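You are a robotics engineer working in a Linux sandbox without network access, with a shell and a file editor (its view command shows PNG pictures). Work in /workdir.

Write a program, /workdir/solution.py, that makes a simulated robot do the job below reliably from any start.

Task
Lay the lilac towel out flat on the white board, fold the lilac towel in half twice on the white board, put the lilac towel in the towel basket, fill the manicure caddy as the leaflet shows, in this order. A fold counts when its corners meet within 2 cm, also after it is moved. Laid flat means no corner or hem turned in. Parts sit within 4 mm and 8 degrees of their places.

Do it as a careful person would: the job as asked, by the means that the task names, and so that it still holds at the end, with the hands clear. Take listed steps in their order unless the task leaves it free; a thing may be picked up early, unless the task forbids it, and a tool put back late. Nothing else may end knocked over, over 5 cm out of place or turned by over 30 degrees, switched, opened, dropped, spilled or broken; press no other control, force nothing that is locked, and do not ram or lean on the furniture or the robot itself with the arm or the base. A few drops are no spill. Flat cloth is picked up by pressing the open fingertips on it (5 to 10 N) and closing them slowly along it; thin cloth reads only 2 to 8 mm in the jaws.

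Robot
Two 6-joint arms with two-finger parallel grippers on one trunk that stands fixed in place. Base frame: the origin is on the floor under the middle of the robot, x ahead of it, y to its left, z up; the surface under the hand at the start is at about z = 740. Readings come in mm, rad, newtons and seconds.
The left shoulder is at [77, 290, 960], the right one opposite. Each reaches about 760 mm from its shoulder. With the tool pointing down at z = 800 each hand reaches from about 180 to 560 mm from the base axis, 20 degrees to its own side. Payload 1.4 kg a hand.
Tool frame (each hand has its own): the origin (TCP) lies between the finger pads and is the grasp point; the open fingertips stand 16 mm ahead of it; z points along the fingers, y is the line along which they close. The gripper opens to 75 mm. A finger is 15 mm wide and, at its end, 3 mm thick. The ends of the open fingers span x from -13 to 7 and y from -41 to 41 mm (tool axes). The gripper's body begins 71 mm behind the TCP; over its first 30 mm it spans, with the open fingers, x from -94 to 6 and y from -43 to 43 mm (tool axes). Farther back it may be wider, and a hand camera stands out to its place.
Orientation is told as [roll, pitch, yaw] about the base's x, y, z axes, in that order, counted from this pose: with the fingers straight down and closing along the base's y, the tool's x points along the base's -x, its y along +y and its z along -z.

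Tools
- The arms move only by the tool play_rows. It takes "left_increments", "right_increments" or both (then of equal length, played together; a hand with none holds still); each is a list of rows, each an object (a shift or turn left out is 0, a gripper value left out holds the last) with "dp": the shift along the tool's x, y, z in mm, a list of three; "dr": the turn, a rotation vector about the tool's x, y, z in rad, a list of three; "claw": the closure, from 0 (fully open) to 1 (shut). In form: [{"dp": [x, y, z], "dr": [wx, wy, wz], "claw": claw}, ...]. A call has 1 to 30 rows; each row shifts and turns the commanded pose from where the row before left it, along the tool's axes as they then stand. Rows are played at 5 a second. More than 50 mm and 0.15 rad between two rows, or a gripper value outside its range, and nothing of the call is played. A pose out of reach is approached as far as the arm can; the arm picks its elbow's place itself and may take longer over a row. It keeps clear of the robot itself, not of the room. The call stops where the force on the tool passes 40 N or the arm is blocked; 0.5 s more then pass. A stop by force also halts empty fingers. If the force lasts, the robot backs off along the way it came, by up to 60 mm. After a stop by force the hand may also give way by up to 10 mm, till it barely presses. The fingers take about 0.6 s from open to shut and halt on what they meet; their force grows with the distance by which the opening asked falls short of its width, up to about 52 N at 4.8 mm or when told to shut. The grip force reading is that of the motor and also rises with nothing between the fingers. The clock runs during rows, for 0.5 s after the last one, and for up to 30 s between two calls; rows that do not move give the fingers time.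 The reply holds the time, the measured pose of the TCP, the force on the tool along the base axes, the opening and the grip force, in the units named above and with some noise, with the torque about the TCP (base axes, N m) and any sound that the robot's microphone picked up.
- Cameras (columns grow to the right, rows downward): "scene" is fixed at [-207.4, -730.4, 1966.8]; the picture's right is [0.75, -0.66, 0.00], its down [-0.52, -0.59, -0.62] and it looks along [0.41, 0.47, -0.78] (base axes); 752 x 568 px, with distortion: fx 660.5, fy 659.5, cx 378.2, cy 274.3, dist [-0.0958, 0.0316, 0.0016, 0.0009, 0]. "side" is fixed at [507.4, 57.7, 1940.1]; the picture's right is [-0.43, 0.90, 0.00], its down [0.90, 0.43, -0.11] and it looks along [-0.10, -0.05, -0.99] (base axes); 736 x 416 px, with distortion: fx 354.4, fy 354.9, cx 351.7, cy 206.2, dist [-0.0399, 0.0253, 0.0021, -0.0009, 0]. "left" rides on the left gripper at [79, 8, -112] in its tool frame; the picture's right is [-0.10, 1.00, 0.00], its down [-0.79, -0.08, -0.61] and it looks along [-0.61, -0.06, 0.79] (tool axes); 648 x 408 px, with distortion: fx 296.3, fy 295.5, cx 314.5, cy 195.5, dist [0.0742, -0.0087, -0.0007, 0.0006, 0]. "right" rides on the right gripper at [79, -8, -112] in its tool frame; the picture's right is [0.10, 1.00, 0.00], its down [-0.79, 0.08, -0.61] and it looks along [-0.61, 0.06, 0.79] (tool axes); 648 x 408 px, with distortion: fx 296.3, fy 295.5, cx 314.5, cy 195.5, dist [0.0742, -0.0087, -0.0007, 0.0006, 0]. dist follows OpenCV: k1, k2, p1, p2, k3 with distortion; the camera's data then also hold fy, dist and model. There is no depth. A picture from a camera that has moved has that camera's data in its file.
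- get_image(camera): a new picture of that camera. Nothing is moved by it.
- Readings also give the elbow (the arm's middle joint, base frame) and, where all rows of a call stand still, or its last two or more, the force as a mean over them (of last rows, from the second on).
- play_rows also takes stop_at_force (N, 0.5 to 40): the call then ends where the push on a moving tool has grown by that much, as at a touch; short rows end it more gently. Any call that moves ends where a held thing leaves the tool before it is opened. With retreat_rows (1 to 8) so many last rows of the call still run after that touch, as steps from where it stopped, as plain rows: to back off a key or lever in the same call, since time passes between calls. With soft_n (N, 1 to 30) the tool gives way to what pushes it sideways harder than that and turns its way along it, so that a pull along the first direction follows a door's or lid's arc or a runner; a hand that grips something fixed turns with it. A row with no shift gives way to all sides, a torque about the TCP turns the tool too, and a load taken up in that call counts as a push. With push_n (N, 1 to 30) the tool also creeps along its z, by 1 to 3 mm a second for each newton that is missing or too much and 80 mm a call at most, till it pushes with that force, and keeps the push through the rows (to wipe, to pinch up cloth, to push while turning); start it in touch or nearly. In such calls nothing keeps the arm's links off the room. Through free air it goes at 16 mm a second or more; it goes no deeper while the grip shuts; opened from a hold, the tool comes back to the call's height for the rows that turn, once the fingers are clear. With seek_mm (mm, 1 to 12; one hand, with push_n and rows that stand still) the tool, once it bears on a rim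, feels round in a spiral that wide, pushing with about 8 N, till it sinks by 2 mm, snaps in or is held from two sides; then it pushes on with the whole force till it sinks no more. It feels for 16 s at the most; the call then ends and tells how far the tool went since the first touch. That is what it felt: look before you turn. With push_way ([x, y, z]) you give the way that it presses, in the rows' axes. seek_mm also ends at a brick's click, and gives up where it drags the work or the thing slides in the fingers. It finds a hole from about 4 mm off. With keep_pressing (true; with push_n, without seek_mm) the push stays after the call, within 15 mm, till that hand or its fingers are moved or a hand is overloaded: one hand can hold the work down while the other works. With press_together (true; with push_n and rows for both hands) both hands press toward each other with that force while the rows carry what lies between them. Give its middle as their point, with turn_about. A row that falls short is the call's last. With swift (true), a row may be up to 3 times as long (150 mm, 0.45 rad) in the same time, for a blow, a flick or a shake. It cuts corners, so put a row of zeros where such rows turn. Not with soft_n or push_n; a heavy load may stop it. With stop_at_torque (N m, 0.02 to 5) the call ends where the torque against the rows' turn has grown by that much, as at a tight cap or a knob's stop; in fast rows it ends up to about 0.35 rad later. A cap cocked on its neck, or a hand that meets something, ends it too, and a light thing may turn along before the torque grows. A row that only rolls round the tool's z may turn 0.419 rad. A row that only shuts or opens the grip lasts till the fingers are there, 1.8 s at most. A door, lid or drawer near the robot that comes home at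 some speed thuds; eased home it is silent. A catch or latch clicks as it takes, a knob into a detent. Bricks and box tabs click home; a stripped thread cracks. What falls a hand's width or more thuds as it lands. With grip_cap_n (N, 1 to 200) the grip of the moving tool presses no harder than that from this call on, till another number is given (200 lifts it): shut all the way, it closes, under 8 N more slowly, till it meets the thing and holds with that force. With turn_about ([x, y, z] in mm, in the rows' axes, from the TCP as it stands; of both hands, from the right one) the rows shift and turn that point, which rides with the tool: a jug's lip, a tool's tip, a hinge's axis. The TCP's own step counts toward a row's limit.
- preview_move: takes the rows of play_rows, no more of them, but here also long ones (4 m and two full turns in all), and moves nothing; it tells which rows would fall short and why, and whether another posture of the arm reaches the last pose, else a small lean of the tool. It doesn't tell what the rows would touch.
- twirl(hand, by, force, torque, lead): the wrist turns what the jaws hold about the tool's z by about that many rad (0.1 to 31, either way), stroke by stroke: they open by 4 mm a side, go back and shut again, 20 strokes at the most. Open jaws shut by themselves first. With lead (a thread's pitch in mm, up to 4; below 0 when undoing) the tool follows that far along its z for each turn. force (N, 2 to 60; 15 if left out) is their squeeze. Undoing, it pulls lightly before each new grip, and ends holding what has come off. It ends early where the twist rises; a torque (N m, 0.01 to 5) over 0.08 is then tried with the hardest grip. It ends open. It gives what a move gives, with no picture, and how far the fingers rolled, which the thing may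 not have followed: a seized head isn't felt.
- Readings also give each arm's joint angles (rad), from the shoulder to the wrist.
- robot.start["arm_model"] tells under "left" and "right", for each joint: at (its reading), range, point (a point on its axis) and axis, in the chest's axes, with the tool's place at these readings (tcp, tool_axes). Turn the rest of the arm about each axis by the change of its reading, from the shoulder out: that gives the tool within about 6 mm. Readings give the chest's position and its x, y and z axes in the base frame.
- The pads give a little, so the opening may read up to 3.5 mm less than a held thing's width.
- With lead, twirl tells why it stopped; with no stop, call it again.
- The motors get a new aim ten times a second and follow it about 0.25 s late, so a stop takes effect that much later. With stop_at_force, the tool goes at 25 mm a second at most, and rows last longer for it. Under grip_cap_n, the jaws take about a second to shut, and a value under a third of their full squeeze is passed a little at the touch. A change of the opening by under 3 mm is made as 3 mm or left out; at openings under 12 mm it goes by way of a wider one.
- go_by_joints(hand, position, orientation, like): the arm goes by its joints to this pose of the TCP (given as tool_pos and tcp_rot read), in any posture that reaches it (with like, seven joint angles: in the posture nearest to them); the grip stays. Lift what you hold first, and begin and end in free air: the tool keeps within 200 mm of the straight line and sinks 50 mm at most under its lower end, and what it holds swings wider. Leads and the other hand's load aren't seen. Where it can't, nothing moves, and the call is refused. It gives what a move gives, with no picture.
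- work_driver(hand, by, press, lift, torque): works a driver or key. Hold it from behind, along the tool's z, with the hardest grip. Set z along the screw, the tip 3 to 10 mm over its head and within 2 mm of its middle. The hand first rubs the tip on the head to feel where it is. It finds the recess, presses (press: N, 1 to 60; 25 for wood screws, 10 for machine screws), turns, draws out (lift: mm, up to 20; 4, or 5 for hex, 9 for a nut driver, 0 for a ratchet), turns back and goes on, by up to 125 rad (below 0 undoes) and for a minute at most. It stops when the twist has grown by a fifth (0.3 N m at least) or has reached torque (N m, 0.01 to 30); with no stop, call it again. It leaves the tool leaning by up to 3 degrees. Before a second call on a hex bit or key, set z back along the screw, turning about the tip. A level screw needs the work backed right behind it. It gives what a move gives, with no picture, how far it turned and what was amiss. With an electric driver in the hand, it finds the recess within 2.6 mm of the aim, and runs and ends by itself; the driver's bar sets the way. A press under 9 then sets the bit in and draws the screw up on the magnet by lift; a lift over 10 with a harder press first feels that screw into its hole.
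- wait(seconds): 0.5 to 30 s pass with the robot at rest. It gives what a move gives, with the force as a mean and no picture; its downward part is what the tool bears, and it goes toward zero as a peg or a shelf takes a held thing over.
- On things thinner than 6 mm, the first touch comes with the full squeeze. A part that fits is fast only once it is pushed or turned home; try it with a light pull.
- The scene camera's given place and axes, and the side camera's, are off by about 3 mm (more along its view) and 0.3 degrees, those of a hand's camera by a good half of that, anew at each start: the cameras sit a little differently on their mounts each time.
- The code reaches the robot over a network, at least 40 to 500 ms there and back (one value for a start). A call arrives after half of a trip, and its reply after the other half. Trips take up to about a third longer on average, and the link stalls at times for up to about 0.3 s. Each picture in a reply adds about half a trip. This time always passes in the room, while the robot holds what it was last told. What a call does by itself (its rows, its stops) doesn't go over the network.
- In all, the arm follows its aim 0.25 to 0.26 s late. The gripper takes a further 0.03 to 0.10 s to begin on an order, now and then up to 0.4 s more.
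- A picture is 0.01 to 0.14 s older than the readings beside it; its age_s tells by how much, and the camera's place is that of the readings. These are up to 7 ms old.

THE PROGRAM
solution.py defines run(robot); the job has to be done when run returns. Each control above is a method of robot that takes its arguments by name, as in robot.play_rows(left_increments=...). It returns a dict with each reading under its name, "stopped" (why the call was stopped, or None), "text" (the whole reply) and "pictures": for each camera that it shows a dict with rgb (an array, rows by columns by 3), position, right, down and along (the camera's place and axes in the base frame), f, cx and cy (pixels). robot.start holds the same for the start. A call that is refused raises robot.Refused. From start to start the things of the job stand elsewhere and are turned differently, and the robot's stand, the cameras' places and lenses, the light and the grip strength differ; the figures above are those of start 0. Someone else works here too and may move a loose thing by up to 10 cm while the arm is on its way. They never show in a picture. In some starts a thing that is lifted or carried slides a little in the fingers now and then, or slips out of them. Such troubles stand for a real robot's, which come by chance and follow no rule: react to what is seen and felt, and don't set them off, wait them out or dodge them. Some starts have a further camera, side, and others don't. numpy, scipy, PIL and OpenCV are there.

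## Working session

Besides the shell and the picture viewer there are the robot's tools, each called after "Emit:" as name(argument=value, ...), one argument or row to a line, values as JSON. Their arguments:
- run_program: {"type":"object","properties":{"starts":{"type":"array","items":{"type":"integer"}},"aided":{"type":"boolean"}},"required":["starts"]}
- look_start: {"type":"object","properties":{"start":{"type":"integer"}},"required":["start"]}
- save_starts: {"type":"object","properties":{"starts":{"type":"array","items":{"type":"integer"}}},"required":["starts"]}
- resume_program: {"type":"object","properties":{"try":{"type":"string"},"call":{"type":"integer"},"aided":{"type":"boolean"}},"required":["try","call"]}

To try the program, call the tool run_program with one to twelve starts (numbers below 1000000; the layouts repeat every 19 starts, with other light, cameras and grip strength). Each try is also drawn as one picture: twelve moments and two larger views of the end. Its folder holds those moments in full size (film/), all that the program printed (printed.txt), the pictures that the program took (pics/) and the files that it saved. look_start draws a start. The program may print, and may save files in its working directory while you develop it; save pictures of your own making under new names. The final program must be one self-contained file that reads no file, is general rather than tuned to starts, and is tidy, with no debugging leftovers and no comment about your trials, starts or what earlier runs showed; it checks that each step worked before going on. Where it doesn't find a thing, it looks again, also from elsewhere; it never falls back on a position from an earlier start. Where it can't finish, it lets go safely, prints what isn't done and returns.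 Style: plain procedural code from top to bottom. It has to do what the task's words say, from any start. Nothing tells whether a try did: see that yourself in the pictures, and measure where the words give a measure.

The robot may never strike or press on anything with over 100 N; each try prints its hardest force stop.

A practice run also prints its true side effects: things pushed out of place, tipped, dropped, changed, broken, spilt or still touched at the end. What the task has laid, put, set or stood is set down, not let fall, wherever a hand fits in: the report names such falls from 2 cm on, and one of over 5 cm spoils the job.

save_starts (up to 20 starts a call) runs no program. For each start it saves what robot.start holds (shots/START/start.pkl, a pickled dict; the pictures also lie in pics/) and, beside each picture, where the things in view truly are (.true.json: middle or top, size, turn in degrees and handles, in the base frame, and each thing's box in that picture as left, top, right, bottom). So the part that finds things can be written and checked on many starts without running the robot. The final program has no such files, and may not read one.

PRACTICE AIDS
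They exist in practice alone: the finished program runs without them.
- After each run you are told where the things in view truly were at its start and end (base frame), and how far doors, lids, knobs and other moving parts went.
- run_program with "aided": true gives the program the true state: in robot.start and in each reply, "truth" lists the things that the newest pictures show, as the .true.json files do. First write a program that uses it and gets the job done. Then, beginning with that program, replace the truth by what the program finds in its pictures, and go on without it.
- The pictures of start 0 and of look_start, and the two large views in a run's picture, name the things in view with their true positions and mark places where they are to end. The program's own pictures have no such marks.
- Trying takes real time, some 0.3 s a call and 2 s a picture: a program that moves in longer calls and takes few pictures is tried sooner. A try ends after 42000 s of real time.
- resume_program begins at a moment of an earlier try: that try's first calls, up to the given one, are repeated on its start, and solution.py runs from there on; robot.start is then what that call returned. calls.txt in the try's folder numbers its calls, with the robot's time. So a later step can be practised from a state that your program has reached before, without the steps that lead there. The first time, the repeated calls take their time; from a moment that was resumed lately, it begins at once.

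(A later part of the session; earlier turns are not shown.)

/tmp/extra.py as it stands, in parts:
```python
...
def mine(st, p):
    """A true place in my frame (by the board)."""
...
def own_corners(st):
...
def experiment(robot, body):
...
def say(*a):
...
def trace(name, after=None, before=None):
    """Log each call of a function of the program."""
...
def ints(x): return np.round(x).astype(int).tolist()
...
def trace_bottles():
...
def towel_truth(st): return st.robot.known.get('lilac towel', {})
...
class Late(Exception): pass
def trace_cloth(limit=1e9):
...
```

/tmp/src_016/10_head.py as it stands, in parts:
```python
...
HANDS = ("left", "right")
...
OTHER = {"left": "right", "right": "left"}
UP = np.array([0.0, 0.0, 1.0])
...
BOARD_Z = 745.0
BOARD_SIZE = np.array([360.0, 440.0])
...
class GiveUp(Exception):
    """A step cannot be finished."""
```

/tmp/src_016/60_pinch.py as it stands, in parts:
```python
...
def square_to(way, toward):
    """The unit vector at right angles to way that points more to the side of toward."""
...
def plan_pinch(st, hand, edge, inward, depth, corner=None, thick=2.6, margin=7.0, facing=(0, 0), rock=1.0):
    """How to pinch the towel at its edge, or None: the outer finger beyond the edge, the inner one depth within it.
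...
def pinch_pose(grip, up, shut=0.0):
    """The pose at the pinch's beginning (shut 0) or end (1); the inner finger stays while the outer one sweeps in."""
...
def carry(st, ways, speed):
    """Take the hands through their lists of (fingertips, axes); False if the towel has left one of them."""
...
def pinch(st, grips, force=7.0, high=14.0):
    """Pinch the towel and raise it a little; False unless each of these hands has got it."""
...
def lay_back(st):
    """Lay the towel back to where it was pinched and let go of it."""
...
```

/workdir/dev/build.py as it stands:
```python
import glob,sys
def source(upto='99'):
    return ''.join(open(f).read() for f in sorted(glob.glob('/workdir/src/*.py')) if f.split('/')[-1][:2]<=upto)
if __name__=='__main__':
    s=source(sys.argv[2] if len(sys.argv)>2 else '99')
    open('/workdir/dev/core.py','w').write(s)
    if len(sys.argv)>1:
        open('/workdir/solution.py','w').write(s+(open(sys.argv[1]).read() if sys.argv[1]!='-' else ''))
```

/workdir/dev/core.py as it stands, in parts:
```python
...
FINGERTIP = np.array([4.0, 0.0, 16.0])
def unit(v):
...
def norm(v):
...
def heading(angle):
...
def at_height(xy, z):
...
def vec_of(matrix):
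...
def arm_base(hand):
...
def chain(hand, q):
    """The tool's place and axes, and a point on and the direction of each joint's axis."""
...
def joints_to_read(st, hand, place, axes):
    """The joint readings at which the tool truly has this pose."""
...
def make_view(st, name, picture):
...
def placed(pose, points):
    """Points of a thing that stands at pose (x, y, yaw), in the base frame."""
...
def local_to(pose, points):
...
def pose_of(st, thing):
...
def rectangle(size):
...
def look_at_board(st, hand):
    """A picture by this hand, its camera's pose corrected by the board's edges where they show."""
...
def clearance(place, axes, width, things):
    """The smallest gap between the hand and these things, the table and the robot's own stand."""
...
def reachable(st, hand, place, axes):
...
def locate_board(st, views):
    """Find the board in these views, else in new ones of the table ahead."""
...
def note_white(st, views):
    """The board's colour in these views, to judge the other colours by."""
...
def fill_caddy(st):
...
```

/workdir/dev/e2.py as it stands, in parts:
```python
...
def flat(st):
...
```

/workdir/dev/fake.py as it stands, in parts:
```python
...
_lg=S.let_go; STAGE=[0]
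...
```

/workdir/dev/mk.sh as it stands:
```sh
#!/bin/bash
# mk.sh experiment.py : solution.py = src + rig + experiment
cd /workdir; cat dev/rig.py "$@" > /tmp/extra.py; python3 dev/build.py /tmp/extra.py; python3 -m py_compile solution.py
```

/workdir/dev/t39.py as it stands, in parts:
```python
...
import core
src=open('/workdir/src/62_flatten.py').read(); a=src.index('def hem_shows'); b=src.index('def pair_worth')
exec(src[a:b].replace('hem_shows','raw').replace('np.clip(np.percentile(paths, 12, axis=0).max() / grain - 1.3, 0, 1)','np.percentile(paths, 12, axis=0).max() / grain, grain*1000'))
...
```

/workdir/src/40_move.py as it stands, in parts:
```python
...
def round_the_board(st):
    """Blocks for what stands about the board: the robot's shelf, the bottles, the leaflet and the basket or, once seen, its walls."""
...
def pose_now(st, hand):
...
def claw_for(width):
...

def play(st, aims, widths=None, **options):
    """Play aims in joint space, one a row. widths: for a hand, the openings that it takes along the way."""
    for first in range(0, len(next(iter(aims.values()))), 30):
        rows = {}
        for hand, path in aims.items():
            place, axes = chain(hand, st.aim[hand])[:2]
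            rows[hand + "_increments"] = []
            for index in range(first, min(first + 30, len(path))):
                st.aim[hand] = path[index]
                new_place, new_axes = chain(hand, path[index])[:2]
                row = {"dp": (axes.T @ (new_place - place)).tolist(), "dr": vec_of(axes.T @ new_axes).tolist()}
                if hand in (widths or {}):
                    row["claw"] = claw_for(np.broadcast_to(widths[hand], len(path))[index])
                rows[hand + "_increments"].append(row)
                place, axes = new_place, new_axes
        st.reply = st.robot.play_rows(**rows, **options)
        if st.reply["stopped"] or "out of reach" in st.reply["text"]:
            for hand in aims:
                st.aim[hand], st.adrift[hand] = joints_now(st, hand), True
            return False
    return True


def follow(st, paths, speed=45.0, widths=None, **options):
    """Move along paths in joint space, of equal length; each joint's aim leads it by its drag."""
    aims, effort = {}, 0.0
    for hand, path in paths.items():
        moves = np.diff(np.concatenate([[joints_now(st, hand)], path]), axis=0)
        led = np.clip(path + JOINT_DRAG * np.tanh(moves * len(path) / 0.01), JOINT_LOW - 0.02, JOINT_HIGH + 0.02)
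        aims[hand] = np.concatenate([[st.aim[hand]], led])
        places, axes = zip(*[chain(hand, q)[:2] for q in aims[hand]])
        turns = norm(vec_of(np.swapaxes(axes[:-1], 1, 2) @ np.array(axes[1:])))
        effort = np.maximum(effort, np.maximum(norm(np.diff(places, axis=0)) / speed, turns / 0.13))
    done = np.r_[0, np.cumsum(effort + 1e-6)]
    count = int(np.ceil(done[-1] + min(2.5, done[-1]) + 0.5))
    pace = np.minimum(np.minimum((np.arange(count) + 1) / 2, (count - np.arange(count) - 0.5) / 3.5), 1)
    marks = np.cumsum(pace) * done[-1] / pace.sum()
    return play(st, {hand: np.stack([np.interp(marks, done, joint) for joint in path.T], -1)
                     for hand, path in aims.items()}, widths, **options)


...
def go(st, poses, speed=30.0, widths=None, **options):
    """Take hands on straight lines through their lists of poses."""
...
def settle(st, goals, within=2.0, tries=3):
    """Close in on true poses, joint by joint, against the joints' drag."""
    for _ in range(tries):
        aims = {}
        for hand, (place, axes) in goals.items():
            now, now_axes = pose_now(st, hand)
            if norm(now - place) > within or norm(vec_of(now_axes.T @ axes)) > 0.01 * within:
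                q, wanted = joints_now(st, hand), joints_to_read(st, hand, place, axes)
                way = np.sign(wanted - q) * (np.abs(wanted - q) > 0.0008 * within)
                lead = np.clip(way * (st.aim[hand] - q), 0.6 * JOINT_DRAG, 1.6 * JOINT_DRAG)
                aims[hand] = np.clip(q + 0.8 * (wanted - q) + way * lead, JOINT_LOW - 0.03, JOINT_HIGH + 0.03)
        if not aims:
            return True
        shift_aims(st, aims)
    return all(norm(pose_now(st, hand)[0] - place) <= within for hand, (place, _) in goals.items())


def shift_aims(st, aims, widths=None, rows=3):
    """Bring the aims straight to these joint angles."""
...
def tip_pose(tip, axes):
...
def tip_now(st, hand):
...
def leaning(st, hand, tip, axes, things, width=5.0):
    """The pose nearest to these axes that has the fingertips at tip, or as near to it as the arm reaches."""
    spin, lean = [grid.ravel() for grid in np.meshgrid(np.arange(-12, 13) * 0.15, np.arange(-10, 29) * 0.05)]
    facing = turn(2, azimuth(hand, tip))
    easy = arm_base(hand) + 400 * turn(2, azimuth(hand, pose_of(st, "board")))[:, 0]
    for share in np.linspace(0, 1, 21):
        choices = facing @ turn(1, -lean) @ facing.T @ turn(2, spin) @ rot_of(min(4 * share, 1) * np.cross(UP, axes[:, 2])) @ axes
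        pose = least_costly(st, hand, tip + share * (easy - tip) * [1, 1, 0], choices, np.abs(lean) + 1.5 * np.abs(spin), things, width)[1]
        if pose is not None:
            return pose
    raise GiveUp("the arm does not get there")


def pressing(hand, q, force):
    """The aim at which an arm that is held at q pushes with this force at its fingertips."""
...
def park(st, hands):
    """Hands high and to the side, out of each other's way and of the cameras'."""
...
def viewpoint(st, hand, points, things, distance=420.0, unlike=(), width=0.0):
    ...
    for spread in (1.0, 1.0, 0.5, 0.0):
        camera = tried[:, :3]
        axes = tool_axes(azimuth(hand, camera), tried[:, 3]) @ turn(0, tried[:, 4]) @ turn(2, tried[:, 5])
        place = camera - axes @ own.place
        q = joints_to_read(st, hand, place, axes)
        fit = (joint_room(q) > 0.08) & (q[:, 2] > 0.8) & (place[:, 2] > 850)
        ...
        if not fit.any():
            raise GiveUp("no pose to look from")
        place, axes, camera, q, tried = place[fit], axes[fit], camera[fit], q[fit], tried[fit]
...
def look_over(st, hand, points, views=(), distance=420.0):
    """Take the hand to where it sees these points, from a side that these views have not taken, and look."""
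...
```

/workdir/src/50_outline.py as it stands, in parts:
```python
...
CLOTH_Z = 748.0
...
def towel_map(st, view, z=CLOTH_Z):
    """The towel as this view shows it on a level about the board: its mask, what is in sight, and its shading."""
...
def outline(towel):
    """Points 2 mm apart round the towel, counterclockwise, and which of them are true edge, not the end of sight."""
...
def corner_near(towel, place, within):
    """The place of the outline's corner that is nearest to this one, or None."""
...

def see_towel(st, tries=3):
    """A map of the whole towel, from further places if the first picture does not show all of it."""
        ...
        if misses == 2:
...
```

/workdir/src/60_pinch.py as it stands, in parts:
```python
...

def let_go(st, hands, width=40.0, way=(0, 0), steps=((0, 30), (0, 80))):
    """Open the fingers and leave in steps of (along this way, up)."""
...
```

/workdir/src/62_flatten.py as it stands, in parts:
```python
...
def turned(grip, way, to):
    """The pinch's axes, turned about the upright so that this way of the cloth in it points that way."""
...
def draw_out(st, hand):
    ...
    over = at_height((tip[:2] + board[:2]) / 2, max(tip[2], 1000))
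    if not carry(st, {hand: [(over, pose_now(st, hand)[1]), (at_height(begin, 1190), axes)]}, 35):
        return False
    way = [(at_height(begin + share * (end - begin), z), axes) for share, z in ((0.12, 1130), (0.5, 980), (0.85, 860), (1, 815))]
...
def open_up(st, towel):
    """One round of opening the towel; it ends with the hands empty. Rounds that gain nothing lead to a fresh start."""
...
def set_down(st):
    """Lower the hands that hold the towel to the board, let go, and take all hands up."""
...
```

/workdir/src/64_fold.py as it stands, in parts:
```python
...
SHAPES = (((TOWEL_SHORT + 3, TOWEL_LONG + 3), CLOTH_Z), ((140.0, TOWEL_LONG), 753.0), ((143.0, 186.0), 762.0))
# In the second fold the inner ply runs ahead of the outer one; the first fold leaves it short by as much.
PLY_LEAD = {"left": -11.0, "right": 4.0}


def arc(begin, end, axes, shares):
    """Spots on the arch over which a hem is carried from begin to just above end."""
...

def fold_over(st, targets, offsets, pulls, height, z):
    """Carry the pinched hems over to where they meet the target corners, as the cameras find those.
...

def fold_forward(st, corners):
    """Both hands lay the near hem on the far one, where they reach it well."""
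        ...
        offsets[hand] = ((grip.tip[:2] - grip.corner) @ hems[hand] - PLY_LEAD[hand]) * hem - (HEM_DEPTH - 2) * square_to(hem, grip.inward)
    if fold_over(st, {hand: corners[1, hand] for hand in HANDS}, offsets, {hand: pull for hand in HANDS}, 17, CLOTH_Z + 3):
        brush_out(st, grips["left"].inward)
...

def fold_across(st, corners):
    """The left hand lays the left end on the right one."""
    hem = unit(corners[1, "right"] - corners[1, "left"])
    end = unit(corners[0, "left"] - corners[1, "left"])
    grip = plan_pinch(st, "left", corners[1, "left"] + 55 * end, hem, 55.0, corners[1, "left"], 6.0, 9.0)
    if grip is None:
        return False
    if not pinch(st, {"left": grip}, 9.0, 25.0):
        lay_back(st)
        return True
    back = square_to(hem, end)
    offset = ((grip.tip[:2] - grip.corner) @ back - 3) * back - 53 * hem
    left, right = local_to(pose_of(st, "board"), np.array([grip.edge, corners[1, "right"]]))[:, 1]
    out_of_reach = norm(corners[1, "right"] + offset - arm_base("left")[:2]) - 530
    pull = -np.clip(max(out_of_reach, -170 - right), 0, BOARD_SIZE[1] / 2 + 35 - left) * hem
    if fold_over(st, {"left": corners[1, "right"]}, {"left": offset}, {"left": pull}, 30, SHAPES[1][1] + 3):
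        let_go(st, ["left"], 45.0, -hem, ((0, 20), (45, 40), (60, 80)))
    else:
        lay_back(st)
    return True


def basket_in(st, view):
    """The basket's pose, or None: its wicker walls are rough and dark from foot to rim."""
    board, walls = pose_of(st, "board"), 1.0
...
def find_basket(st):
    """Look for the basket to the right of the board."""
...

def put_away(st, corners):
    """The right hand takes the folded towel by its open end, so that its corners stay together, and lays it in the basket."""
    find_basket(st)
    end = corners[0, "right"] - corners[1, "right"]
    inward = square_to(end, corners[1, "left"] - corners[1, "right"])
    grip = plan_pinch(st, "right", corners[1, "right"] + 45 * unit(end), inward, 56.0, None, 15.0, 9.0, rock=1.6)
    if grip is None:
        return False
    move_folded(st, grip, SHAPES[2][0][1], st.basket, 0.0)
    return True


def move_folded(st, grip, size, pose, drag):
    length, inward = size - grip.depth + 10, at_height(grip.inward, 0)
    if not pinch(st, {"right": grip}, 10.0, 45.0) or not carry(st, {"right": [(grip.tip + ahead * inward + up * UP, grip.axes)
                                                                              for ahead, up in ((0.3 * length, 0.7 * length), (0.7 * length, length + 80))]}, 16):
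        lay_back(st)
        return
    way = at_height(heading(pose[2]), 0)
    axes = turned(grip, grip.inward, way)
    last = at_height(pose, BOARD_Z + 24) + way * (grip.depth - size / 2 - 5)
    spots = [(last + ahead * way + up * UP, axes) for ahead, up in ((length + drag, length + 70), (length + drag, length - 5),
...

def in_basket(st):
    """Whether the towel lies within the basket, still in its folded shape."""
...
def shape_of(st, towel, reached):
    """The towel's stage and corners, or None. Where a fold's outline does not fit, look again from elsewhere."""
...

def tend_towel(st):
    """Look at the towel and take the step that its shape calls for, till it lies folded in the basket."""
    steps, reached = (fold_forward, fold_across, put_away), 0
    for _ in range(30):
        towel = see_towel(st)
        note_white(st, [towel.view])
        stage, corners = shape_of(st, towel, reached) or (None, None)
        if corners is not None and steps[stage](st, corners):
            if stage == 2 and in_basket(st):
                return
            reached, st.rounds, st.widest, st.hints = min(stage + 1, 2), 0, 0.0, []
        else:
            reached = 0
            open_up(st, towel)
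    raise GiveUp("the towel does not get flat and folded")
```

```bash
cd /workdir; cp -r src /tmp/src_024; python3 - <<'E'
import re
def sub(f,a,b):
    s=open(f).read(); assert s.count(a)==1,(f,a,s.count(a)); open(f,'w').write(s.replace(a,b))
f='src/40_move.py'
sub(f,'''def play(st, aims, widths=None, **options):
    """Play aims in joint space, one a row. widths: for a hand, the openings that it takes along the way."""
    for first in range(0, len(next(iter(aims.values()))), 30):
        rows = {}
        for hand, path in aims.items():
            place, axes = chain(hand, st.aim[hand])[:2]
            rows[hand + "_increments"] = []
            for index in range(first, min(first + 30, len(path))):
                st.aim[hand] = path[index]
                new_place, new_axes = chain(hand, path[index])[:2]
                row = {"dp": (axes.T @ (new_place - place)).tolist(), "dr": vec_of(axes.T @ new_axes).tolist()}
                if hand in (widths or {}):
                    row["claw"] = claw_for(np.broadcast_to(widths[hand], len(path))[index])
''','''def rows_needed(paths, shift, angle):
    """For each step of these paths in joint space, how many rows it takes at this shift and turn a row."""
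    needed = 1e-6
    for hand, path in paths.items():
        places, axes = zip(*[chain(hand, q)[:2] for q in path])
        turns = norm(vec_of(np.swapaxes(axes[:-1], 1, 2) @ np.array(axes[1:])))
        needed = np.maximum(needed, np.maximum(norm(np.diff(places, axis=0)) / shift, turns / angle))
    return needed


def play(st, aims, widths=None, **options):
    """Play aims in joint space, one a row where that is allowed. widths: for a hand, the openings that it takes along the way."""
    paths = {hand: np.concatenate([[st.aim[hand]], path]) for hand, path in aims.items()}
    steps = [(index, part / count) for index, count in enumerate(np.ceil(rows_needed(paths, 48.0, 0.144)))
             for part in range(1, int(count) + 1)]
    for first in range(0, len(steps), 30):
        rows = {}
        for hand, path in paths.items():
            place, axes = chain(hand, st.aim[hand])[:2]
            rows[hand + "_increments"] = []
            for index, share in steps[first:first + 30]:
                st.aim[hand] = path[index] + share * (path[index + 1] - path[index])
                new_place, new_axes = chain(hand, st.aim[hand])[:2]
                row = {"dp": (axes.T @ (new_place - place)).tolist(), "dr": vec_of(axes.T @ new_axes).tolist()}
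                if hand in (widths or {}):
                    row["claw"] = claw_for(np.broadcast_to(widths[hand], len(path) - 1)[index])
''')
sub(f,'''    aims, effort = {}, 0.0
''','''    aims = {}
''')
sub(f,'''        places, axes = zip(*[chain(hand, q)[:2] for q in aims[hand]])
        turns = norm(vec_of(np.swapaxes(axes[:-1], 1, 2) @ np.array(axes[1:])))
        effort = np.maximum(effort, np.maximum(norm(np.diff(places, axis=0)) / speed, turns / 0.13))
    done = np.r_[0, np.cumsum(effort + 1e-6)]
''','''    done = np.r_[0, np.cumsum(rows_needed(aims, speed, 0.13))]
''')
f='src/50_outline.py'
sub(f,'''def see_towel(st''','''def corner_from_above(st, hand, place, sides, z):
    """Where the outline's two sides meet near this place, by a look straight down on it. sides: their ways from the corner."""
    view = look_over(st, hand, at_height(place + rectangle((200, 200)), BOARD_Z), distance=320.0)
    edge, real = outline(towel_map(st, view, z))
    for along, across in (sides, sides[::-1]):
        local = (edge[real] - place) @ np.linalg.inv([along, across])
        beside = local[(np.abs(local[:, 0] - 55) < 25) & (np.abs(local[:, 1]) < 35), 1]
        if len(beside) > 12:
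            place = place + np.median(beside) * across
    return place


def see_towel(st''')
f='src/62_flatten.py'
sub(f,'''    if not carry(st, {hand: [(over, pose_now(st, hand)[1]), (at_height(begin, 1190), axes)]}, 35):
''','''    way = [(spot, pose_now(st, hand)[1]) for spot in (tip + 40 * UP, over)]
    if not carry(st, {hand: way + [(at_height(begin, 1190), axes)]}, 35):
''')
f='src/60_pinch.py'
sub(f,'''def let_go(st''','''def unpinch(st, hand, inward, axes, force=8.0):
    """Undo a pinch where the hand is: the inner finger holds the towel down while the outer one strokes its end flat."""
    grip = SimpleNamespace(**{**vars(st.grips.pop(hand)), "inward": inward, "axes": axes, "rock": 1.0})
    grip.edge = tip_now(st, hand)[:2] - (grip.depth - 3) * inward
    pushes = [pressing(hand, joints_to_read(st, hand, *pinch_pose(grip, 1, shut)), -force * UP) for shut in np.linspace(1, 0, 9)]
    shift_aims(st, {hand: pushes[0]})
    play(st, {hand: pushes[1:]}, {hand: np.linspace(st.reply[hand + "_grip_width"], grip.width, 9)[1:]})
    go(st, {hand: [tip_pose(tip_now(st, hand) + at_height(-out * inward, up), axes) for out, up in ((0, 15), (12, 28), (18, 75))]}, 14)


def let_go(st''')
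f='src/64_fold.py'
s=open(f).read()
a=s.index('def fold_over'); b=s.index('def fold_forward')
s=s[:a]+'''def fold_over(st, targets, offsets, pulls, height, sides=None):
    """Carry the pinched hems over to where they meet the target corners, as the cameras find those.

    offsets lead from each target to the fingertips' last place; pulls first draw the whole towel along.
    Where the target's sides are given, the free hand looks for it.
    """
    grips = dict(st.grips)
    begins = {hand: grip.tip + at_height(pulls[hand], 0) for hand, grip in grips.items()}
    targets = {hand: targets[hand] + pulls[hand] for hand in grips}

    def arcs(*shares):
        return {hand: arc(begins[hand], at_height(targets[hand] + offsets[hand], BOARD_Z + height), grip.axes, shares)
                for hand, grip in grips.items()}

    if not carry(st, {hand: [(begins[hand] + at_height(15 * grip.inward, 50), grip.axes)] + arcs(0.3, 0.5)[hand]
                      for hand, grip in grips.items()}, 14):
        return False
    for within, shares in ((45, (0.8, 0.95)), (20, (1.0,))):
        for hand in grips:
            view = look_at_board(st, hand)
            if sides is None:
                found = corner_near(towel_map(st, view, CLOTH_Z + 3), targets[hand], within)
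                if found is not None and unit(view.place - at_height(found, CLOTH_Z))[2] > 0.6:
                    targets[hand] = found
            elif shares[0] < 1:
                targets[hand] = corner_from_above(st, OTHER[hand], targets[hand], sides, SHAPES[1][1])
                park(st, [OTHER[hand]])
        if not carry(st, arcs(*shares), 12):
            return False
    settle(st, {hand: leaning(st, hand, *way[0], round_the_board(st)) for hand, way in arcs(1.0).items()}, 2.0, 2)
    return carry(st, {hand: [(at_height(targets[hand] + offsets[hand], BOARD_Z + height), grip.axes)] for hand, grip in grips.items()}, 8)


'''+s[b:]
s=s.replace("{hand: pull for hand in HANDS}, 17, CLOTH_Z + 3):","{hand: pull for hand in HANDS}, 17):")
a=s.index('def fold_across'); b=s.index('def basket_in')
s=s[:a]+'''def fold_across(st, corners):
    """The left hand lays the left end on the right one."""
    hem = unit(corners[1, "right"] - corners[1, "left"])
    back = square_to(hem, corners[0, "left"] - corners[1, "left"])
    park(st, ["right"])
    corner = corner_from_above(st, "left", corners[1, "left"], np.array([hem, back]), SHAPES[1][1])
    grip = plan_pinch(st, "left", corner + 55 * back, hem, 55.0, None, 6.0, 9.0)
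    if grip is None:
        return False
    if not pinch(st, {"left": grip}, 9.0, 25.0):
        lay_back(st)
        return True
    offset = (0.5 * (grip.tip[:2] - corner) @ back + 26) * back - 55 * hem
    left, right = local_to(pose_of(st, "board"), np.array([grip.edge, corners[1, "right"]]))[:, 1]
    out_of_reach = norm(corners[1, "right"] + offset - arm_base("left")[:2]) - 530
    pull = -np.clip(max(out_of_reach, -170 - right), 0, BOARD_SIZE[1] / 2 + 35 - left) * hem
    if fold_over(st, {"left": corners[1, "right"]}, {"left": offset}, {"left": pull}, 30, np.array([-hem, back])):
        let_go(st, ["left"], 45.0, -hem, ((0, 20), (45, 40), (60, 80)))
    else:
        lay_back(st)
    return True


'''+s[b:]
a=s.index('def put_away'); b=s.index('def in_basket')
s=s[:a]+'''def put_away(st, corners):
    """The right hand takes the folded towel by its open end, so that its corners stay together, and lays it in the basket."""
    find_basket(st)
    end = corners[0, "right"] - corners[1, "right"]
    inward = square_to(end, corners[1, "left"] - corners[1, "right"])
    grip = plan_pinch(st, "right", corners[1, "right"] + 45 * unit(end), inward, 42.0, None, 15.0, 9.0, rock=2.0)
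    if grip is None:
        return False
    way = heading(st.basket[2])
    axes = turned(grip, inward, way)
    spots = [(placed(st.basket, [x, y, BOARD_Z + up]), axes) for x, y, up in LAYING_IN]
    if (pinch(st, {"right": grip}, 15.0, 35.0)
            and carry(st, {"right": [(grip.tip + at_height(ahead * inward, up), grip.axes) for ahead, up in ((46, 108), (108, 234))]}, 16)
            and carry(st, {"right": spots[:1]}, 22) and carry(st, {"right": spots[1:]}, 13)):
        unpinch(st, "right", way, axes)
    else:
        lay_back(st)
    return True


'''+s[b:]
s=s.replace('''PLY_LEAD = {"left": -11.0, "right": 4.0}
''','''PLY_LEAD = {"left": -10.0, "right": 4.0}

# The fingertips' way, in the basket's axes, from where the folded towel hangs over its far end to where it lies.
LAYING_IN = ((88, 0, 250), (90, 0, 167), (46, -8, 126), (-16, -19, 64), (-45, -24, 40), (-45, -24, 18))
''')
a=s.index('def tend_towel')
s=s[:a]+'''def tend_towel(st):
    """Look at the towel and take the step that its shape calls for, till it lies folded in the basket."""
    steps, reached = (fold_forward, fold_across, put_away), 0
    for _ in range(30):
        towel = see_towel(st)
        note_white(st, [towel.view])
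        stage, corners = shape_of(st, towel, reached) or (None, None)
        try:
            if corners is not None and steps[stage](st, corners):
                if stage == 2 and in_basket(st):
                    return
                reached, st.rounds, st.widest, st.hints = min(stage + 1, 2), 0, 0.0, []
            else:
                reached = 0
                open_up(st, towel)
        except OutOfReach:
            set_down(st)
    raise GiveUp("the towel does not get flat and folded")


'''
open(f,'w').write(s)
sub('src/10_head.py','''    """A step cannot be finished."""
''','''    """A step cannot be finished."""


class OutOfReach(GiveUp):
    """The arm has no pose for what is asked."""
''')
sub('src/40_move.py','raise GiveUp("the arm does not get there")','raise OutOfReach("the arm does not get there")')
sub('src/40_move.py','raise GiveUp("no pose to look from")','raise OutOfReach("no pose to look from")')
E
grep -n "GiveUp" src/*; cat dev/fake.py | head -80
```

```text
src/10_head.py:27:class GiveUp(Exception):
src/10_head.py:31:class OutOfReach(GiveUp):
src/40_move.py:323:    raise GiveUp("the white board is not to be seen")
src/50_outline.py:134:        raise GiveUp("the towel is not to be seen")
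src/62_flatten.py:133:        raise GiveUp("the towel is out of reach")
src/64_fold.py:131:    raise GiveUp("the towel basket is not to be seen")
src/64_fold.py:198:    raise GiveUp("the towel does not get flat and folded")
src/80_fill.py:50:        raise GiveUp("neither the caddy nor its bottles are to be seen")
src/80_fill.py:269:            raise GiveUp(f"the {bottle.name} is not seen standing anywhere")
src/80_fill.py:281:    raise GiveUp(f"the {bottle.name} does not get into its socket")
src/80_fill.py:302:    raise GiveUp("not all bottles are seen in their sockets")
src/90_run.py:30:    except (GiveUp, st.robot.Refused) as trouble:
src/90_run.py:44:    except (GiveUp, robot.Refused) as trouble:
# kinematic stand-in robot to catch coding errors: python3 dev/fake.py START
import sys,pickle,os,json,importlib.util,numpy as np
sys.path.insert(0,'/workdir/dev')
k=int(sys.argv[1]); os.makedirs(f'/tmp/fake_start{k}',exist_ok=True); os.chdir(f'/tmp/fake_start{k}')
spec=importlib.util.spec_from_file_location('sol','/workdir/solution.py'); S=importlib.util.module_from_spec(spec); spec.loader.exec_module(S)
class Fake:
    class Refused(Exception): pass
    def __init__(s):
        s.start=pickle.load(open(f'/workdir/shots/{k}/start.pkl','rb')); T={}
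        for c in ('side','scene','left','right'):
            for t in json.load(open(f'/workdir/shots/{k}/pics/000_{c}.true.json'))['things']:
                if 'centre' in t: T[t['name']]=t
        if os.environ.get('FLAT'):
            b=T['white board']['centre']; T['lilac towel'].update(lies_open=1.0,centre=[b[0],b[1],748],own_corners=[[b[0]+x,b[1]+y,748] for x,y in ((-140,180),(-140,-180),(140,-180),(140,180))])
        s.T=T; s.held=None; s.B=S.leaflet_order(); s.start['truth']=list(T.values()); s.r={a:b for a,b in s.start.items() if a!='pictures'}; s.r['stopped']=None; s.r['text']=''
        s.start['pictures']={n:dict(p) for n,p in s.start['pictures'].items()}
        s.pose={h:S.read_pose(s.start,h) for h in S.HANDS}; s.seat={}
        for h in S.HANDS:
            v=S.raw_view(h,s.start['pictures'][h]); p,R=s.pose[h]; s.seat[h]=(R.T@(v.place-p),R.T@v.axes)
        for n,p in s.start['pictures'].items(): p['rgb']=s.render(S.raw_view(n,p))
    def play_rows(s,left_increments=None,right_increments=None,**kw):
        s.r=dict(s.r)
        for h,rows in (('left',left_increments),('right',right_increments)):
            if not rows: continue
            assert len(rows)<=30
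            p,R=s.pose[h]
            for row in rows:
                assert S.norm(row.get('dp',[0,0,0]))<=50 and S.norm(row.get('dr',[0,0,0]))<=0.15,row
                p=p+R@row.get('dp',[0,0,0]); R=R@S.rot_of(row.get('dr',[0,0,0]))
                if 'claw' in row: s.r[h+'_grip_width']=s.jaws(h,p,R,75*(1-row['claw']))
                if s.held and h=='left':
                    b,off,w=s.held; f=p+R@off; s.T[S.NAMES[b.name]]['centre']=(np.r_[f[:2],max(f[2],743)]+[0,0,b.height/2]).tolist(); s.axis=R@s.ax
            s.pose[h]=(p,R); s.r[h+'_tool_pos']=p.tolist(); s.r[h+'_tcp_rot']=S.Rotation.from_matrix(R@S.tool_axes(0,0).T).as_euler('xyz').tolist(); n=len(rows)
        s.r['t']+=n*0.2+0.7; s.r['truth']=list(s.T.values())
        return s.r
    def foot(s,b): t=s.T[S.NAMES[b.name]]; return np.array(t['centre'])-[0,0,b.height/2]
    def jaws(s,h,p,R,w):
        if h!='left': return max(2,w)
        if s.held:
            if w<=s.held[2]: return s.held[2]
            t=s.T[S.NAMES[s.held[0].name]]; t['centre'][2]=(748 if t['centre'][1]>s.T['white board']['centre'][1]+230 else 745)+s.held[0].height/2; s.held=None
        for b in s.B:
            f=s.foot(b); th=2*(b.cap if p[2]-f[2]>b.neck else b.radius)
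            if S.norm((p-f)[:2])<8 and p[2]-f[2]<b.height and w<th: s.held=(b,(f-p)@R,th); s.ax=S.UP@R; return th
        return max(2,w)
    def render(s,v):
        W=np.array([220.,205,185]); col=lambda n: tuple(map(float,W*np.exp(S.TINTS[n][2]-(S.TINTS[n][0]+S.TINTS[n][1])/3+np.array([S.TINTS[n][0],0,S.TINTS[n][1]]))))
        im=np.zeros(v.rgb.shape,np.uint8); im[:]=(190,140,85)
        def poly(P,c,dense=True):
            P=np.asarray(P,float)
            if dense: P=np.concatenate([np.linspace(a,b,40) for a,b in zip(P,np.roll(P,-1,0))])
            L=(P-v.place)@v.axes; P=P[(L[:,2]>15)&(S.norm(L[:,:2])<1.48*L[:,2])]
            if len(P)>2: q=np.int32(S.project(v,P)*16); S.cv2.fillPoly(im,[q if dense else S.cv2.convexHull(q)],c,S.cv2.LINE_8,4)
        pose=lambda t,d=0: [*t['centre'][:2],np.radians(t['yaw']+d)]
        poly(S.placed(pose(s.T['white board'],90),S.at_height(S.rectangle(S.BOARD_SIZE),745)),tuple(W))
        k=s.T['towel basket']; kp=[*k['centre'][:2],np.radians((k['yaw']+45)%90-45)]
        poly(S.placed(kp,S.at_height(S.rectangle((280,240)),784)),(70,45,30)); poly(S.placed(kp,S.at_height(S.rectangle((248,208)),745)),(170,135,90))
        im=np.where((im==(70,45,30)).all(-1,keepdims=True),im*np.random.default_rng(0).uniform(0.2,1.8,im.shape[:2]+(1,)),im).astype(np.uint8)
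        poly(s.T['lilac towel'].get('shape',s.T['lilac towel']['own_corners']),(170,125,175))
        c=pose(s.T['manicure caddy']); poly(S.placed(c,S.at_height(S.rectangle(S.CADDY_SIZE),766)),col('wood'))
        for b in s.B: poly(S.placed(c,S.at_height(b.socket,766)+S.ring(32)*(b.radius+1.2)),col(b.tint),False)
        for b in sorted(s.B,key=lambda b:-S.norm((s.foot(b)-v.place)[:2])):
            f=s.foot(b); ax=s.axis if s.held and s.held[0] is b else S.UP
            for (r,lo,hi),t in zip(b.tiers,(b.tint,b.cap_tint)):
                if f[2]>746 and not s.held or (s.held and s.held[0] is not b and f[2]>746): lo=max(lo,18)
                poly(np.concatenate([f+S.ring(32)*r+z*ax for z in (lo,hi)]),tuple(0.85*x for x in col(t)) if lo<30 else col(t),False)
        return im
    def preview_move(s,**k): return dict(text='')
    def go_by_joints(s,**k): return s.r
    def wait(s,seconds): return s.r
    def get_image(s,camera):
        P=dict(s.start['pictures'][camera])
        if camera in S.HANDS:
            p,R=s.pose[camera]; A=R@s.seat[camera][1]; P.update(position=p+R@s.seat[camera][0],right=A[:,0],down=A[:,1],along=A[:,2],rgb=P['rgb'])
        P['rgb']=s.render(S.raw_view(camera,P))
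        return dict(pictures={camera:P},stopped=None,text='',truth=list(s.T.values()))
_lg=S.let_go; STAGE=[0]
def lg(st,*a,**k):
    _lg(st,*a,**k)
    if os.environ.get('FLAT'):
```

```bash
cd /workdir; sed -n 80,120p dev/fake.py; cat > dev/e13.py <<'E'
CAP = 720
trace_bottles(); trace_cloth(CAP - 90)
def stack(st):
    c = own_corners(st); c = c[ORDER] if ORDER else c
    box = mine(st, towel_truth(st)['corners'])[:, :2]; m = box.mean(0)
    ways = unit(box - np.roll(box, 1, 0)); lens = norm(box - np.roll(box, 1, 0)); a = ways[lens.argmax()]
    a = a * np.sign(a @ (m - c[:, :2].mean(0))); b = square_to(a, c[:, :2].mean(0) - m)
    return 'STACK %d' % norm(c[:, None, :2] - c[None, :, :2]).max(), ints((c[1:, :2] - c[0, :2]) @ np.array([b, a]).T), ints(c[:, 2] - BOARD_Z)
ORDER = []
_fa = fold_across
def fold_across(st, corners):
    c = own_corners(st); l = local_to(pose_of(st, 'board'), c)
    right, left = [k for k in np.argsort(c[:, 2]) if l[k, 1] < 0], [k for k in np.argsort(c[:, 2]) if l[k, 1] >= 0]
    ORDER[:] = right + left[::-1]
    r = _fa(st, corners); say(*stack(st)); return r
def snaps(st, tag):
    c = own_corners(st)[:, :2].mean(0); m = mine(st, towel_truth(st)['corners'])[:, :2].mean(0); keep = st.robot.tag
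    park(st, ['left'])
    for name, centre, size, dist in (('above', (c + 2 * m) / 3, 200, 260.), ('outside', c + 70 * unit(c - m), 170, 230.)):
        st.robot.tag = 'snap %s %s' % (tag, name)
        v = look_over(st, 'right', at_height(centre + rectangle((size, size)), BOARD_Z), [], dist)
    st.robot.tag = keep
_pa = put_away
def put_away(st, corners):
    snaps(st, 'board'); r = _pa(st, corners); say(*stack(st), 'box', ints(local_to(st.basket, mine(st, towel_truth(st)['corners'])))); return r
_ib = in_basket
def in_basket(st):
    r = _ib(st); snaps(st, 'basket')
    if st.reply['t'] < CAP - 290: say('FORCED REDO'); return False
    return r
trace('corner_from_above', lambda st, r, *a: ints(r - own_corners(st)[np.argsort(norm(own_corners(st)[:, :2] - r) + 3 * own_corners(st)[:, 2])[0], :2]))
_fs = fill_socket
def fill_socket(st, b):
    if st.reply['t'] > CAP - 40: raise Late()
    return _fs(st, b)
def body(st):
    locate_board(st, [make_view(st, n, p) for n, p in st.robot.start['pictures'].items()])
    try: tend_towel(st)
    except (Late, GiveUp) as e: say('cloth stopped', repr(e))
    set_down(st); park(st, HANDS)
    if st.reply['t'] < CAP - 100:
        try: fill_caddy(st)
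        except (Late, GiveUp) as e: say('bottles stopped', repr(e))
def run(robot): experiment(robot, body)
E
python3 dev/build.py; sh dev/mk.sh dev/e13.py; RUN=25 FLAT=1 timeout 500 python3 dev/fake.py 6; head -50 /tmp/fake_start6/res.txt | cut -c1-200
```

```text
    if os.environ.get('FLAT'):
        F=st.robot.robot; t=F.T['lilac towel']; STAGE[0]+=1; b=F.T['white board']['centre']; x1=b[0]+max(500-b[0],-24)
        if STAGE[0]==1: t['own_corners']=[[x1-x,b[1]+y,753] for x,y in ((140,183),(140,-183),(0,-183),(0,183))]
        if STAGE[0]==2: t['own_corners']=[[x1-x,b[1]+y,762] for x,y in ((143,3),(143,-183),(0,-183),(0,3))]
        if STAGE[0]==3: k=F.T['towel basket']['centre']; t['own_corners']=[[k[0]+x,k[1]+y,762] for x,y in S.rectangle((186,143))]
S.let_go=lg
_ss=S.start_state
def ss(r):
    st=_ss(r)
    if os.environ.get('NOBOARD') and hasattr(r,'known'):
        b=r.known['white board']; S.set_pose(st,'board',[*b['centre'][:2],np.radians(b['yaw']+90)],10)
    return st
S.start_state=ss
if os.path.exists('res.txt'): os.remove('res.txt')
S.run(Fake())
locate_board #0-0 t=0+0 [0.2, 1.0]
  see_towel #0-3 t=0+5 ('open 1.0 area 0.99', ['1.00@1:2', '0.99@2:3', '0.99@3:3', '0.99@0:3'])
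  shape_of #3-3 t=5+0 (0, {}, [[-137, 182, 3], [-143, -178, 3], [137, -182, 3], [143, 178, 3]])
    pinch #3-12 t=5+15 (True, ['l w2.0 c0[30, -43, 39] 1.00 d39', 'r w2.0 c1[29, 43, 39] 1.00 d39'])
    fold_over #12-21 t=20+11 (True, ['l w2.0 c3[34, 40, 24]', 'r w2.0 c2[19, -39, 23]'], 'pairs [280, 280, 280, 280] spread 456 (3d 456)')
  fold_forward #3-23 t=5+30 (True, 'pairs [140, 140, 140, 140] spread 391 (3d 391)', [[-5, 183, 8], [-11, -183, 8], [129, -185, 8], [135, 181, 8]])
  see_towel #23-26 t=36+7 ('open 1.0 area 0.51', ['1.00@1:4', '1.00@2:4', '0.94@3:2', '0.88@0:2'])
  shape_of #26-26 t=43+0 (1, {}, [[-5, 183, 8], [-11, -183, 8], [129, -185, 8], [135, 181, 8]])
    corner_from_above left #27-29 t=46+4 [-2, -2]
    pinch #29-37 t=49+15 (True, ['l w2.0 c0[70, 52, 6] 1.00 d55'])
      corner_from_above right #39-41 t=68+4 [-1, 57]
    fold_over #37-48 t=64+22 (True, ['l w2.0 c2[-52, -108, 65]'], 'pairs [140, 140, 140, 140] spread 391 (3d 391)')
  fold_across #26-50 t=43+48 (True, 'pairs [143, 143, 143, 143] spread 234 (3d 234)', [[-11, 3, 17], [-14, -183, 17], [129, -185, 17], [132, 1, 17]])
STACK 234 [[-39, -138], [-218, -88], [-179, 50]] [17, 17, 17, 17]
  see_towel #50-53 t=90+7 ('open 1.0 area 0.28', ['1.00@1:10', '1.00@2:11', '1.00@3:14', '1.00@0:13'])
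  shape_of #53-53 t=97+0 (2, {}, [[-11, 3, 17], [-14, -183, 17], [129, -185, 17], [132, 1, 17]])
    find_basket #57-59 t=102+3 ('fit 1.00', [1.2, 2.0])
    pinch #59-67 t=105+16 (True, ['r w2.0 c1[63, -12, -16] 1.00 d42'])
  put_away #57-73 t=102+40 (True, 'pairs [143, 143, 143, 143] spread 234 (3d 234)', [[-11, 3, 17], [-14, -183, 17], [129, -185, 17], [132, 1, 17]])
STACK 234 [[-39, -138], [-218, -88], [-179, 50]] [17, 17, 17, 17] box [[-19, 326], [163, 275], [157, 423], [-25, 459]]
  in_basket #73-79 t=142+11 (False, {}, 'pairs [143, 143, 143, 143] spread 234 (3d 234)', [762, 762, 762, 762])
FORCED REDO
  see_towel #83-85 t=159+3 ('open 1.0 area 0.28', ['1.00@1:10', '1.00@2:11', '1.00@3:13', '0.99@0:13'])
  shape_of #85-85 t=161+0 (2, {}, [[-11, 3, 17], [-14, -183, 17], [129, -185, 17], [132, 1, 17]])
    find_basket #89-91 t=166+3 ('fit 1.00', [1.1, 2.0])
    pinch #91-99 t=169+16 (True, ['r w2.0 c1[63, -12, -16] 1.00 d42'])
  put_away #89-105 t=166+39 (True, 'pairs [143, 143, 143, 143] spread 234 (3d 234)', [[-11, 3, 17], [-14, -183, 17], [129, -185, 17], [132, 1, 17]])
STACK 234 [[-39, -138], [-218, -88], [-179, 50]] [17, 17, 17, 17] box [[-19, 326], [163, 275], [157, 423], [-25, 459]]
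  in_basket #105-111 t=206+11 (False, {}, 'pairs [143, 143, 143, 143] spread 234 (3d 234)', [762, 762, 762, 762])
FORCED REDO
  see_towel #115-117 t=222+3 ('open 1.0 area 0.28', ['1.00@1:10', '1.00@2:11', '0.99@3:14', '0.99@0:14'])
  shape_of #117-117 t=225+0 (2, {}, [[-11, 3, 17], [-14, -183, 17], [129, -185, 17], [132, 1, 17]])
    find_basket #121-123 t=229+3 ('fit 1.00', [1.1, 2.0])
    pinch #123-131 t=232+16 (True, ['r w2.0 c1[63, -13, -16] 1.00 d42'])
  put_away #121-137 t=229+40 (True, 'pairs [143, 143, 143, 143] spread 234 (3d 234)', [[-11, 3, 17], [-14, -183, 17], [129, -185, 17], [132, 1, 17]])
STACK 234 [[-39, -138], [-218, -88], [-179, 50]] [17, 17, 17, 17] box [[-19, 326], [163, 275], [157, 423], [-25, 459]]
  in_basket #137-143 t=269+14 (False, {}, 'pairs [143, 143, 143, 143] spread 234 (3d 234)', [762, 762, 762, 762])
FORCED REDO
  see_towel #147-152 t=289+11 ('open 1.0 area 0.28', ['0.99@1:11', '1.00@2:11', '1.00@3:6', '1.00@0:6'])
  shape_of #152-152 t=300+0 (2, {}, [[-11, 3, 17], [-14, -183, 17], [129, -185, 17], [132, 1, 17]])
    find_basket #157-159 t=309+3 ('fit 1.00', [1.3, 2.0])
    pinch #159-167 t=312+16 (True, ['r w2.0 c1[64, -12, -16] 1.00 d42'])
  put_away #157-173 t=309+40 (True, 'pairs [143, 143, 143, 143] spread 234 (3d 234)', [[-11, 3, 17], [-14, -183, 17], [129, -185, 17], [132, 1, 17]])
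STACK 234 [[-39, -138], [-218, -88], [-179, 50]] [17, 17, 17, 17] box [[-19, 326], [163, 275], [157, 423], [-25, 459]]
  in_basket #173-179 t=348+13 (False, {}, 'pairs [143, 143, 143, 143] spread 234 (3d 234)', [762, 762, 762, 762])
FORCED REDO
  see_towel #183-185 t=369+3 ('open 1.0 area 0.28', ['0.98@1:15', '1.00@2:15', '1.00@3:20', '0.96@0:16'])
  shape_of #185-185 t=372+0 (2, {}, [[-11, 3, 17], [-14, -183, 17], [129, -185, 17], [132, 1, 17]])
    find_basket #189-191 t=376+3 ('fit 1.00', [1.0, 2.0])
    pinch #191-199 t=379+16 (True, ['r w2.0 c1[64, -13, -17] 1.00 d42'])
```

```bash
cd /workdir; python3 - <<'E'
s=open('dev/fake.py').read()
s=s.replace('''def lg(st,*a,**k):
    _lg(st,*a,**k)
''','''_up=S.unpinch
def lg(st,*a,**k):
    (_up if isinstance(a[0],str) else _lg)(st,*a,**k)
''').replace('S.let_go=lg','S.let_go=S.unpinch=lg')
open('dev/fake.py','w').write(s)
E
cat > /tmp/g1.py <<'E'
_cfa=corner_from_above
_lo=look_over
def look_over(st,hand,points,views=(),distance=420.):
    v=_lo(st,hand,points,views,distance)
    if distance in(320.,260.,230.): say('EYE',hand,int(distance),ints(v.place-points.mean(0)),st.board_seen)
    return v
_go=go
def go(st,poses,*a,**k):
    if st.robot.tag=='put_away':
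        for p,R in poses['right']:
            tip=p+R@FINGERTIP
            if tip[2]<830 and st.basket is not None and (np.abs(local_to(st.basket,tip))<120).all():
                w=st.reply['right_grip_width']; say('POSE',ints(at_height(local_to(st.basket,tip),tip[2]-745)),'w%d'%w,'lean %.2f'%np.arccos(-R[2,2]),'room %.2f'%reachable(st,'right',p,R),'gap %d'%clearance(p,R,w,round_the_board(st)))
    return _go(st,poses,*a,**k)
def in_basket(st): snaps(st,'basket'); return True
def fill_caddy(st): pass
E
sh dev/mk.sh dev/e13.py /tmp/g1.py; for k in 0 3 6 8 9 10 15 17; do RUN=25 FLAT=1 timeout 500 python3 dev/fake.py $k; echo "== $k"; grep "EYE\|POSE\|Error\|stopped" /tmp/fake_start$k/res.txt | tr '\n' ';' | sed 's/, /,/g; s/POSE//g; s/EYE//g; s/lean/l/g; s/room/r/g; s/True/T/g; s/right/r/g'; echo; done
```

```text
== 0
 left 320 [-172,33,254] T; r 320 [21,-86,279] T; r 260 [-46,-172,235] T; r 230 [-11,-26,274] T; [-16,-19,64] w2 l 0.33 r 0.87 gap 74; [-45,-24,40] w2 l 0.33 r 0.77 gap 51; [-45,-24,18] w2 l 0.33 r 0.75 gap 42; [-104,-9,1] w51 l 0.33 r 0.48 gap -16; [-116,-9,14] w51 l 0.33 r 0.45 gap -5; r 260 [-147,53,399] T; r 230 [3,105,265] False;
== 3
 left 320 [-196,46,241] T; r 320 [-102,-128,316] T; r 260 [-127,-96,372] T; r 230 [1,20,302] T; [-16,-19,64] w2 l 0.33 r 0.81 gap 74; [-45,-24,40] w2 l 0.33 r 0.86 gap 51; [-45,-24,18] w2 l 0.33 r 0.86 gap 42; [-107,-11,-2] w51 l 0.33 r 0.62 gap -14; [-119,-11,11] w51 l 0.33 r 0.58 gap -3; r 260 [-107,-133,301] T; r 230 [-5,13,267] False;
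== 6
 left 320 [-108,158,247] T; r 320 [-5,-100,287] T; r 260 [-60,-190,232] T; r 230 [-45,-67,297] T; [-16,-19,64] w2 l 0.33 r 0.46 gap 73; [-45,-24,40] w2 l 0.33 r 0.34 gap 43; [-45,-24,18] w2 l 0.33 r 0.31 gap 42; [-98,-8,10] w51 l 0.33 r 0.10 gap -17; [-110,-8,23] w51 l 0.33 r 0.09 gap -21; [-116,-8,70] w51 l 0.33 r 0.18 gap -17; r 260 [-193,-5,254] T; r 230 [-49,61,279] T;
== 8
 left 320 [-41,-15,317] T; r 320 [-76,-117,380] T; r 260 [-116,-141,281] T; r 230 [-78,-38,316] T; [-16,-19,64] w2 l 0.33 r 0.48 gap 74; [-45,-24,40] w2 l 0.33 r 0.50 gap 51; [-45,-24,18] w2 l 0.33 r 0.50 gap 42; [-110,-24,4] w51 l 0.33 r 0.22 gap -11; r 260 [-181,-109,291] T; r 230 [-96,-50,255] T;
== 9
 left 320 [-163,-63,268] T; r 320 [-5,-97,288] T; r 260 [-53,-136,318] T; r 230 [-75,-74,287] T; [-16,-19,64] w2 l 0.33 r 0.34 gap 63; [-45,-24,40] w2 l 0.33 r 0.21 gap 33; [-45,-24,18] w2 l 0.33 r 0.17 gap 33; [-100,-11,11] w51 l 0.33 r -0.03 gap -21; [-112,-11,24] w51 l 0.33 r -0.04 gap -33; [-118,-11,71] w51 l 0.33 r 0.07 gap -28; r 260 [-164,-83,255] T; r 230 [14,18,278] False;
== 10
 left 320 [-212,32,209] T; r 320 [1,-83,270] T; r 260 [-6,-119,342] T; r 230 [-46,35,259] T; [-16,-19,64] w2 l 0.33 r 0.56 gap 74; [-45,-24,40] w2 l 0.33 r 0.45 gap 49; [-45,-24,18] w2 l 0.33 r 0.43 gap 42; [-96,-6,9] w51 l 0.33 r 0.22 gap -18; [-108,-6,22] w51 l 0.33 r 0.21 gap -14; [-114,-6,69] w51 l 0.33 r 0.28 gap -9; r 260 [-37,-102,262] T; r 230 [-68,64,270] False;
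== 15
 left 320 [-168,76,292] T; r 320 [-4,-100,288] T; r 260 [-62,-144,280] T; r 230 [-10,-62,333] T; [-16,-19,64] w2 l 0.33 r 0.76 gap 74; [-45,-24,40] w2 l 0.33 r 0.80 gap 51; [-45,-24,18] w2 l 0.33 r 0.80 gap 42; [-108,-13,-2] w51 l 0.33 r 0.60 gap -13; r 260 [-177,-55,287] T; r 230 [-59,-10,259] False;
== 17
 left 320 [-166,-14,231] T; r 320 [-83,-88,382] T; r 260 [-56,-132,333] T; r 230 [-23,-79,336] T; [-16,-19,64] w2 l 0.33 r 0.33 gap 74; [-45,-24,40] w2 l 0.33 r 0.18 gap 44; [-45,-24,18] w2 l 0.33 r 0.14 gap 42; [-106,-21,10] w51 l 0.33 r -0.10 gap -17; [-118,-21,23] w51 l 0.33 r -0.11 gap -29; r 260 [-150,65,260] T; r 230 [25,46,279] False;
```

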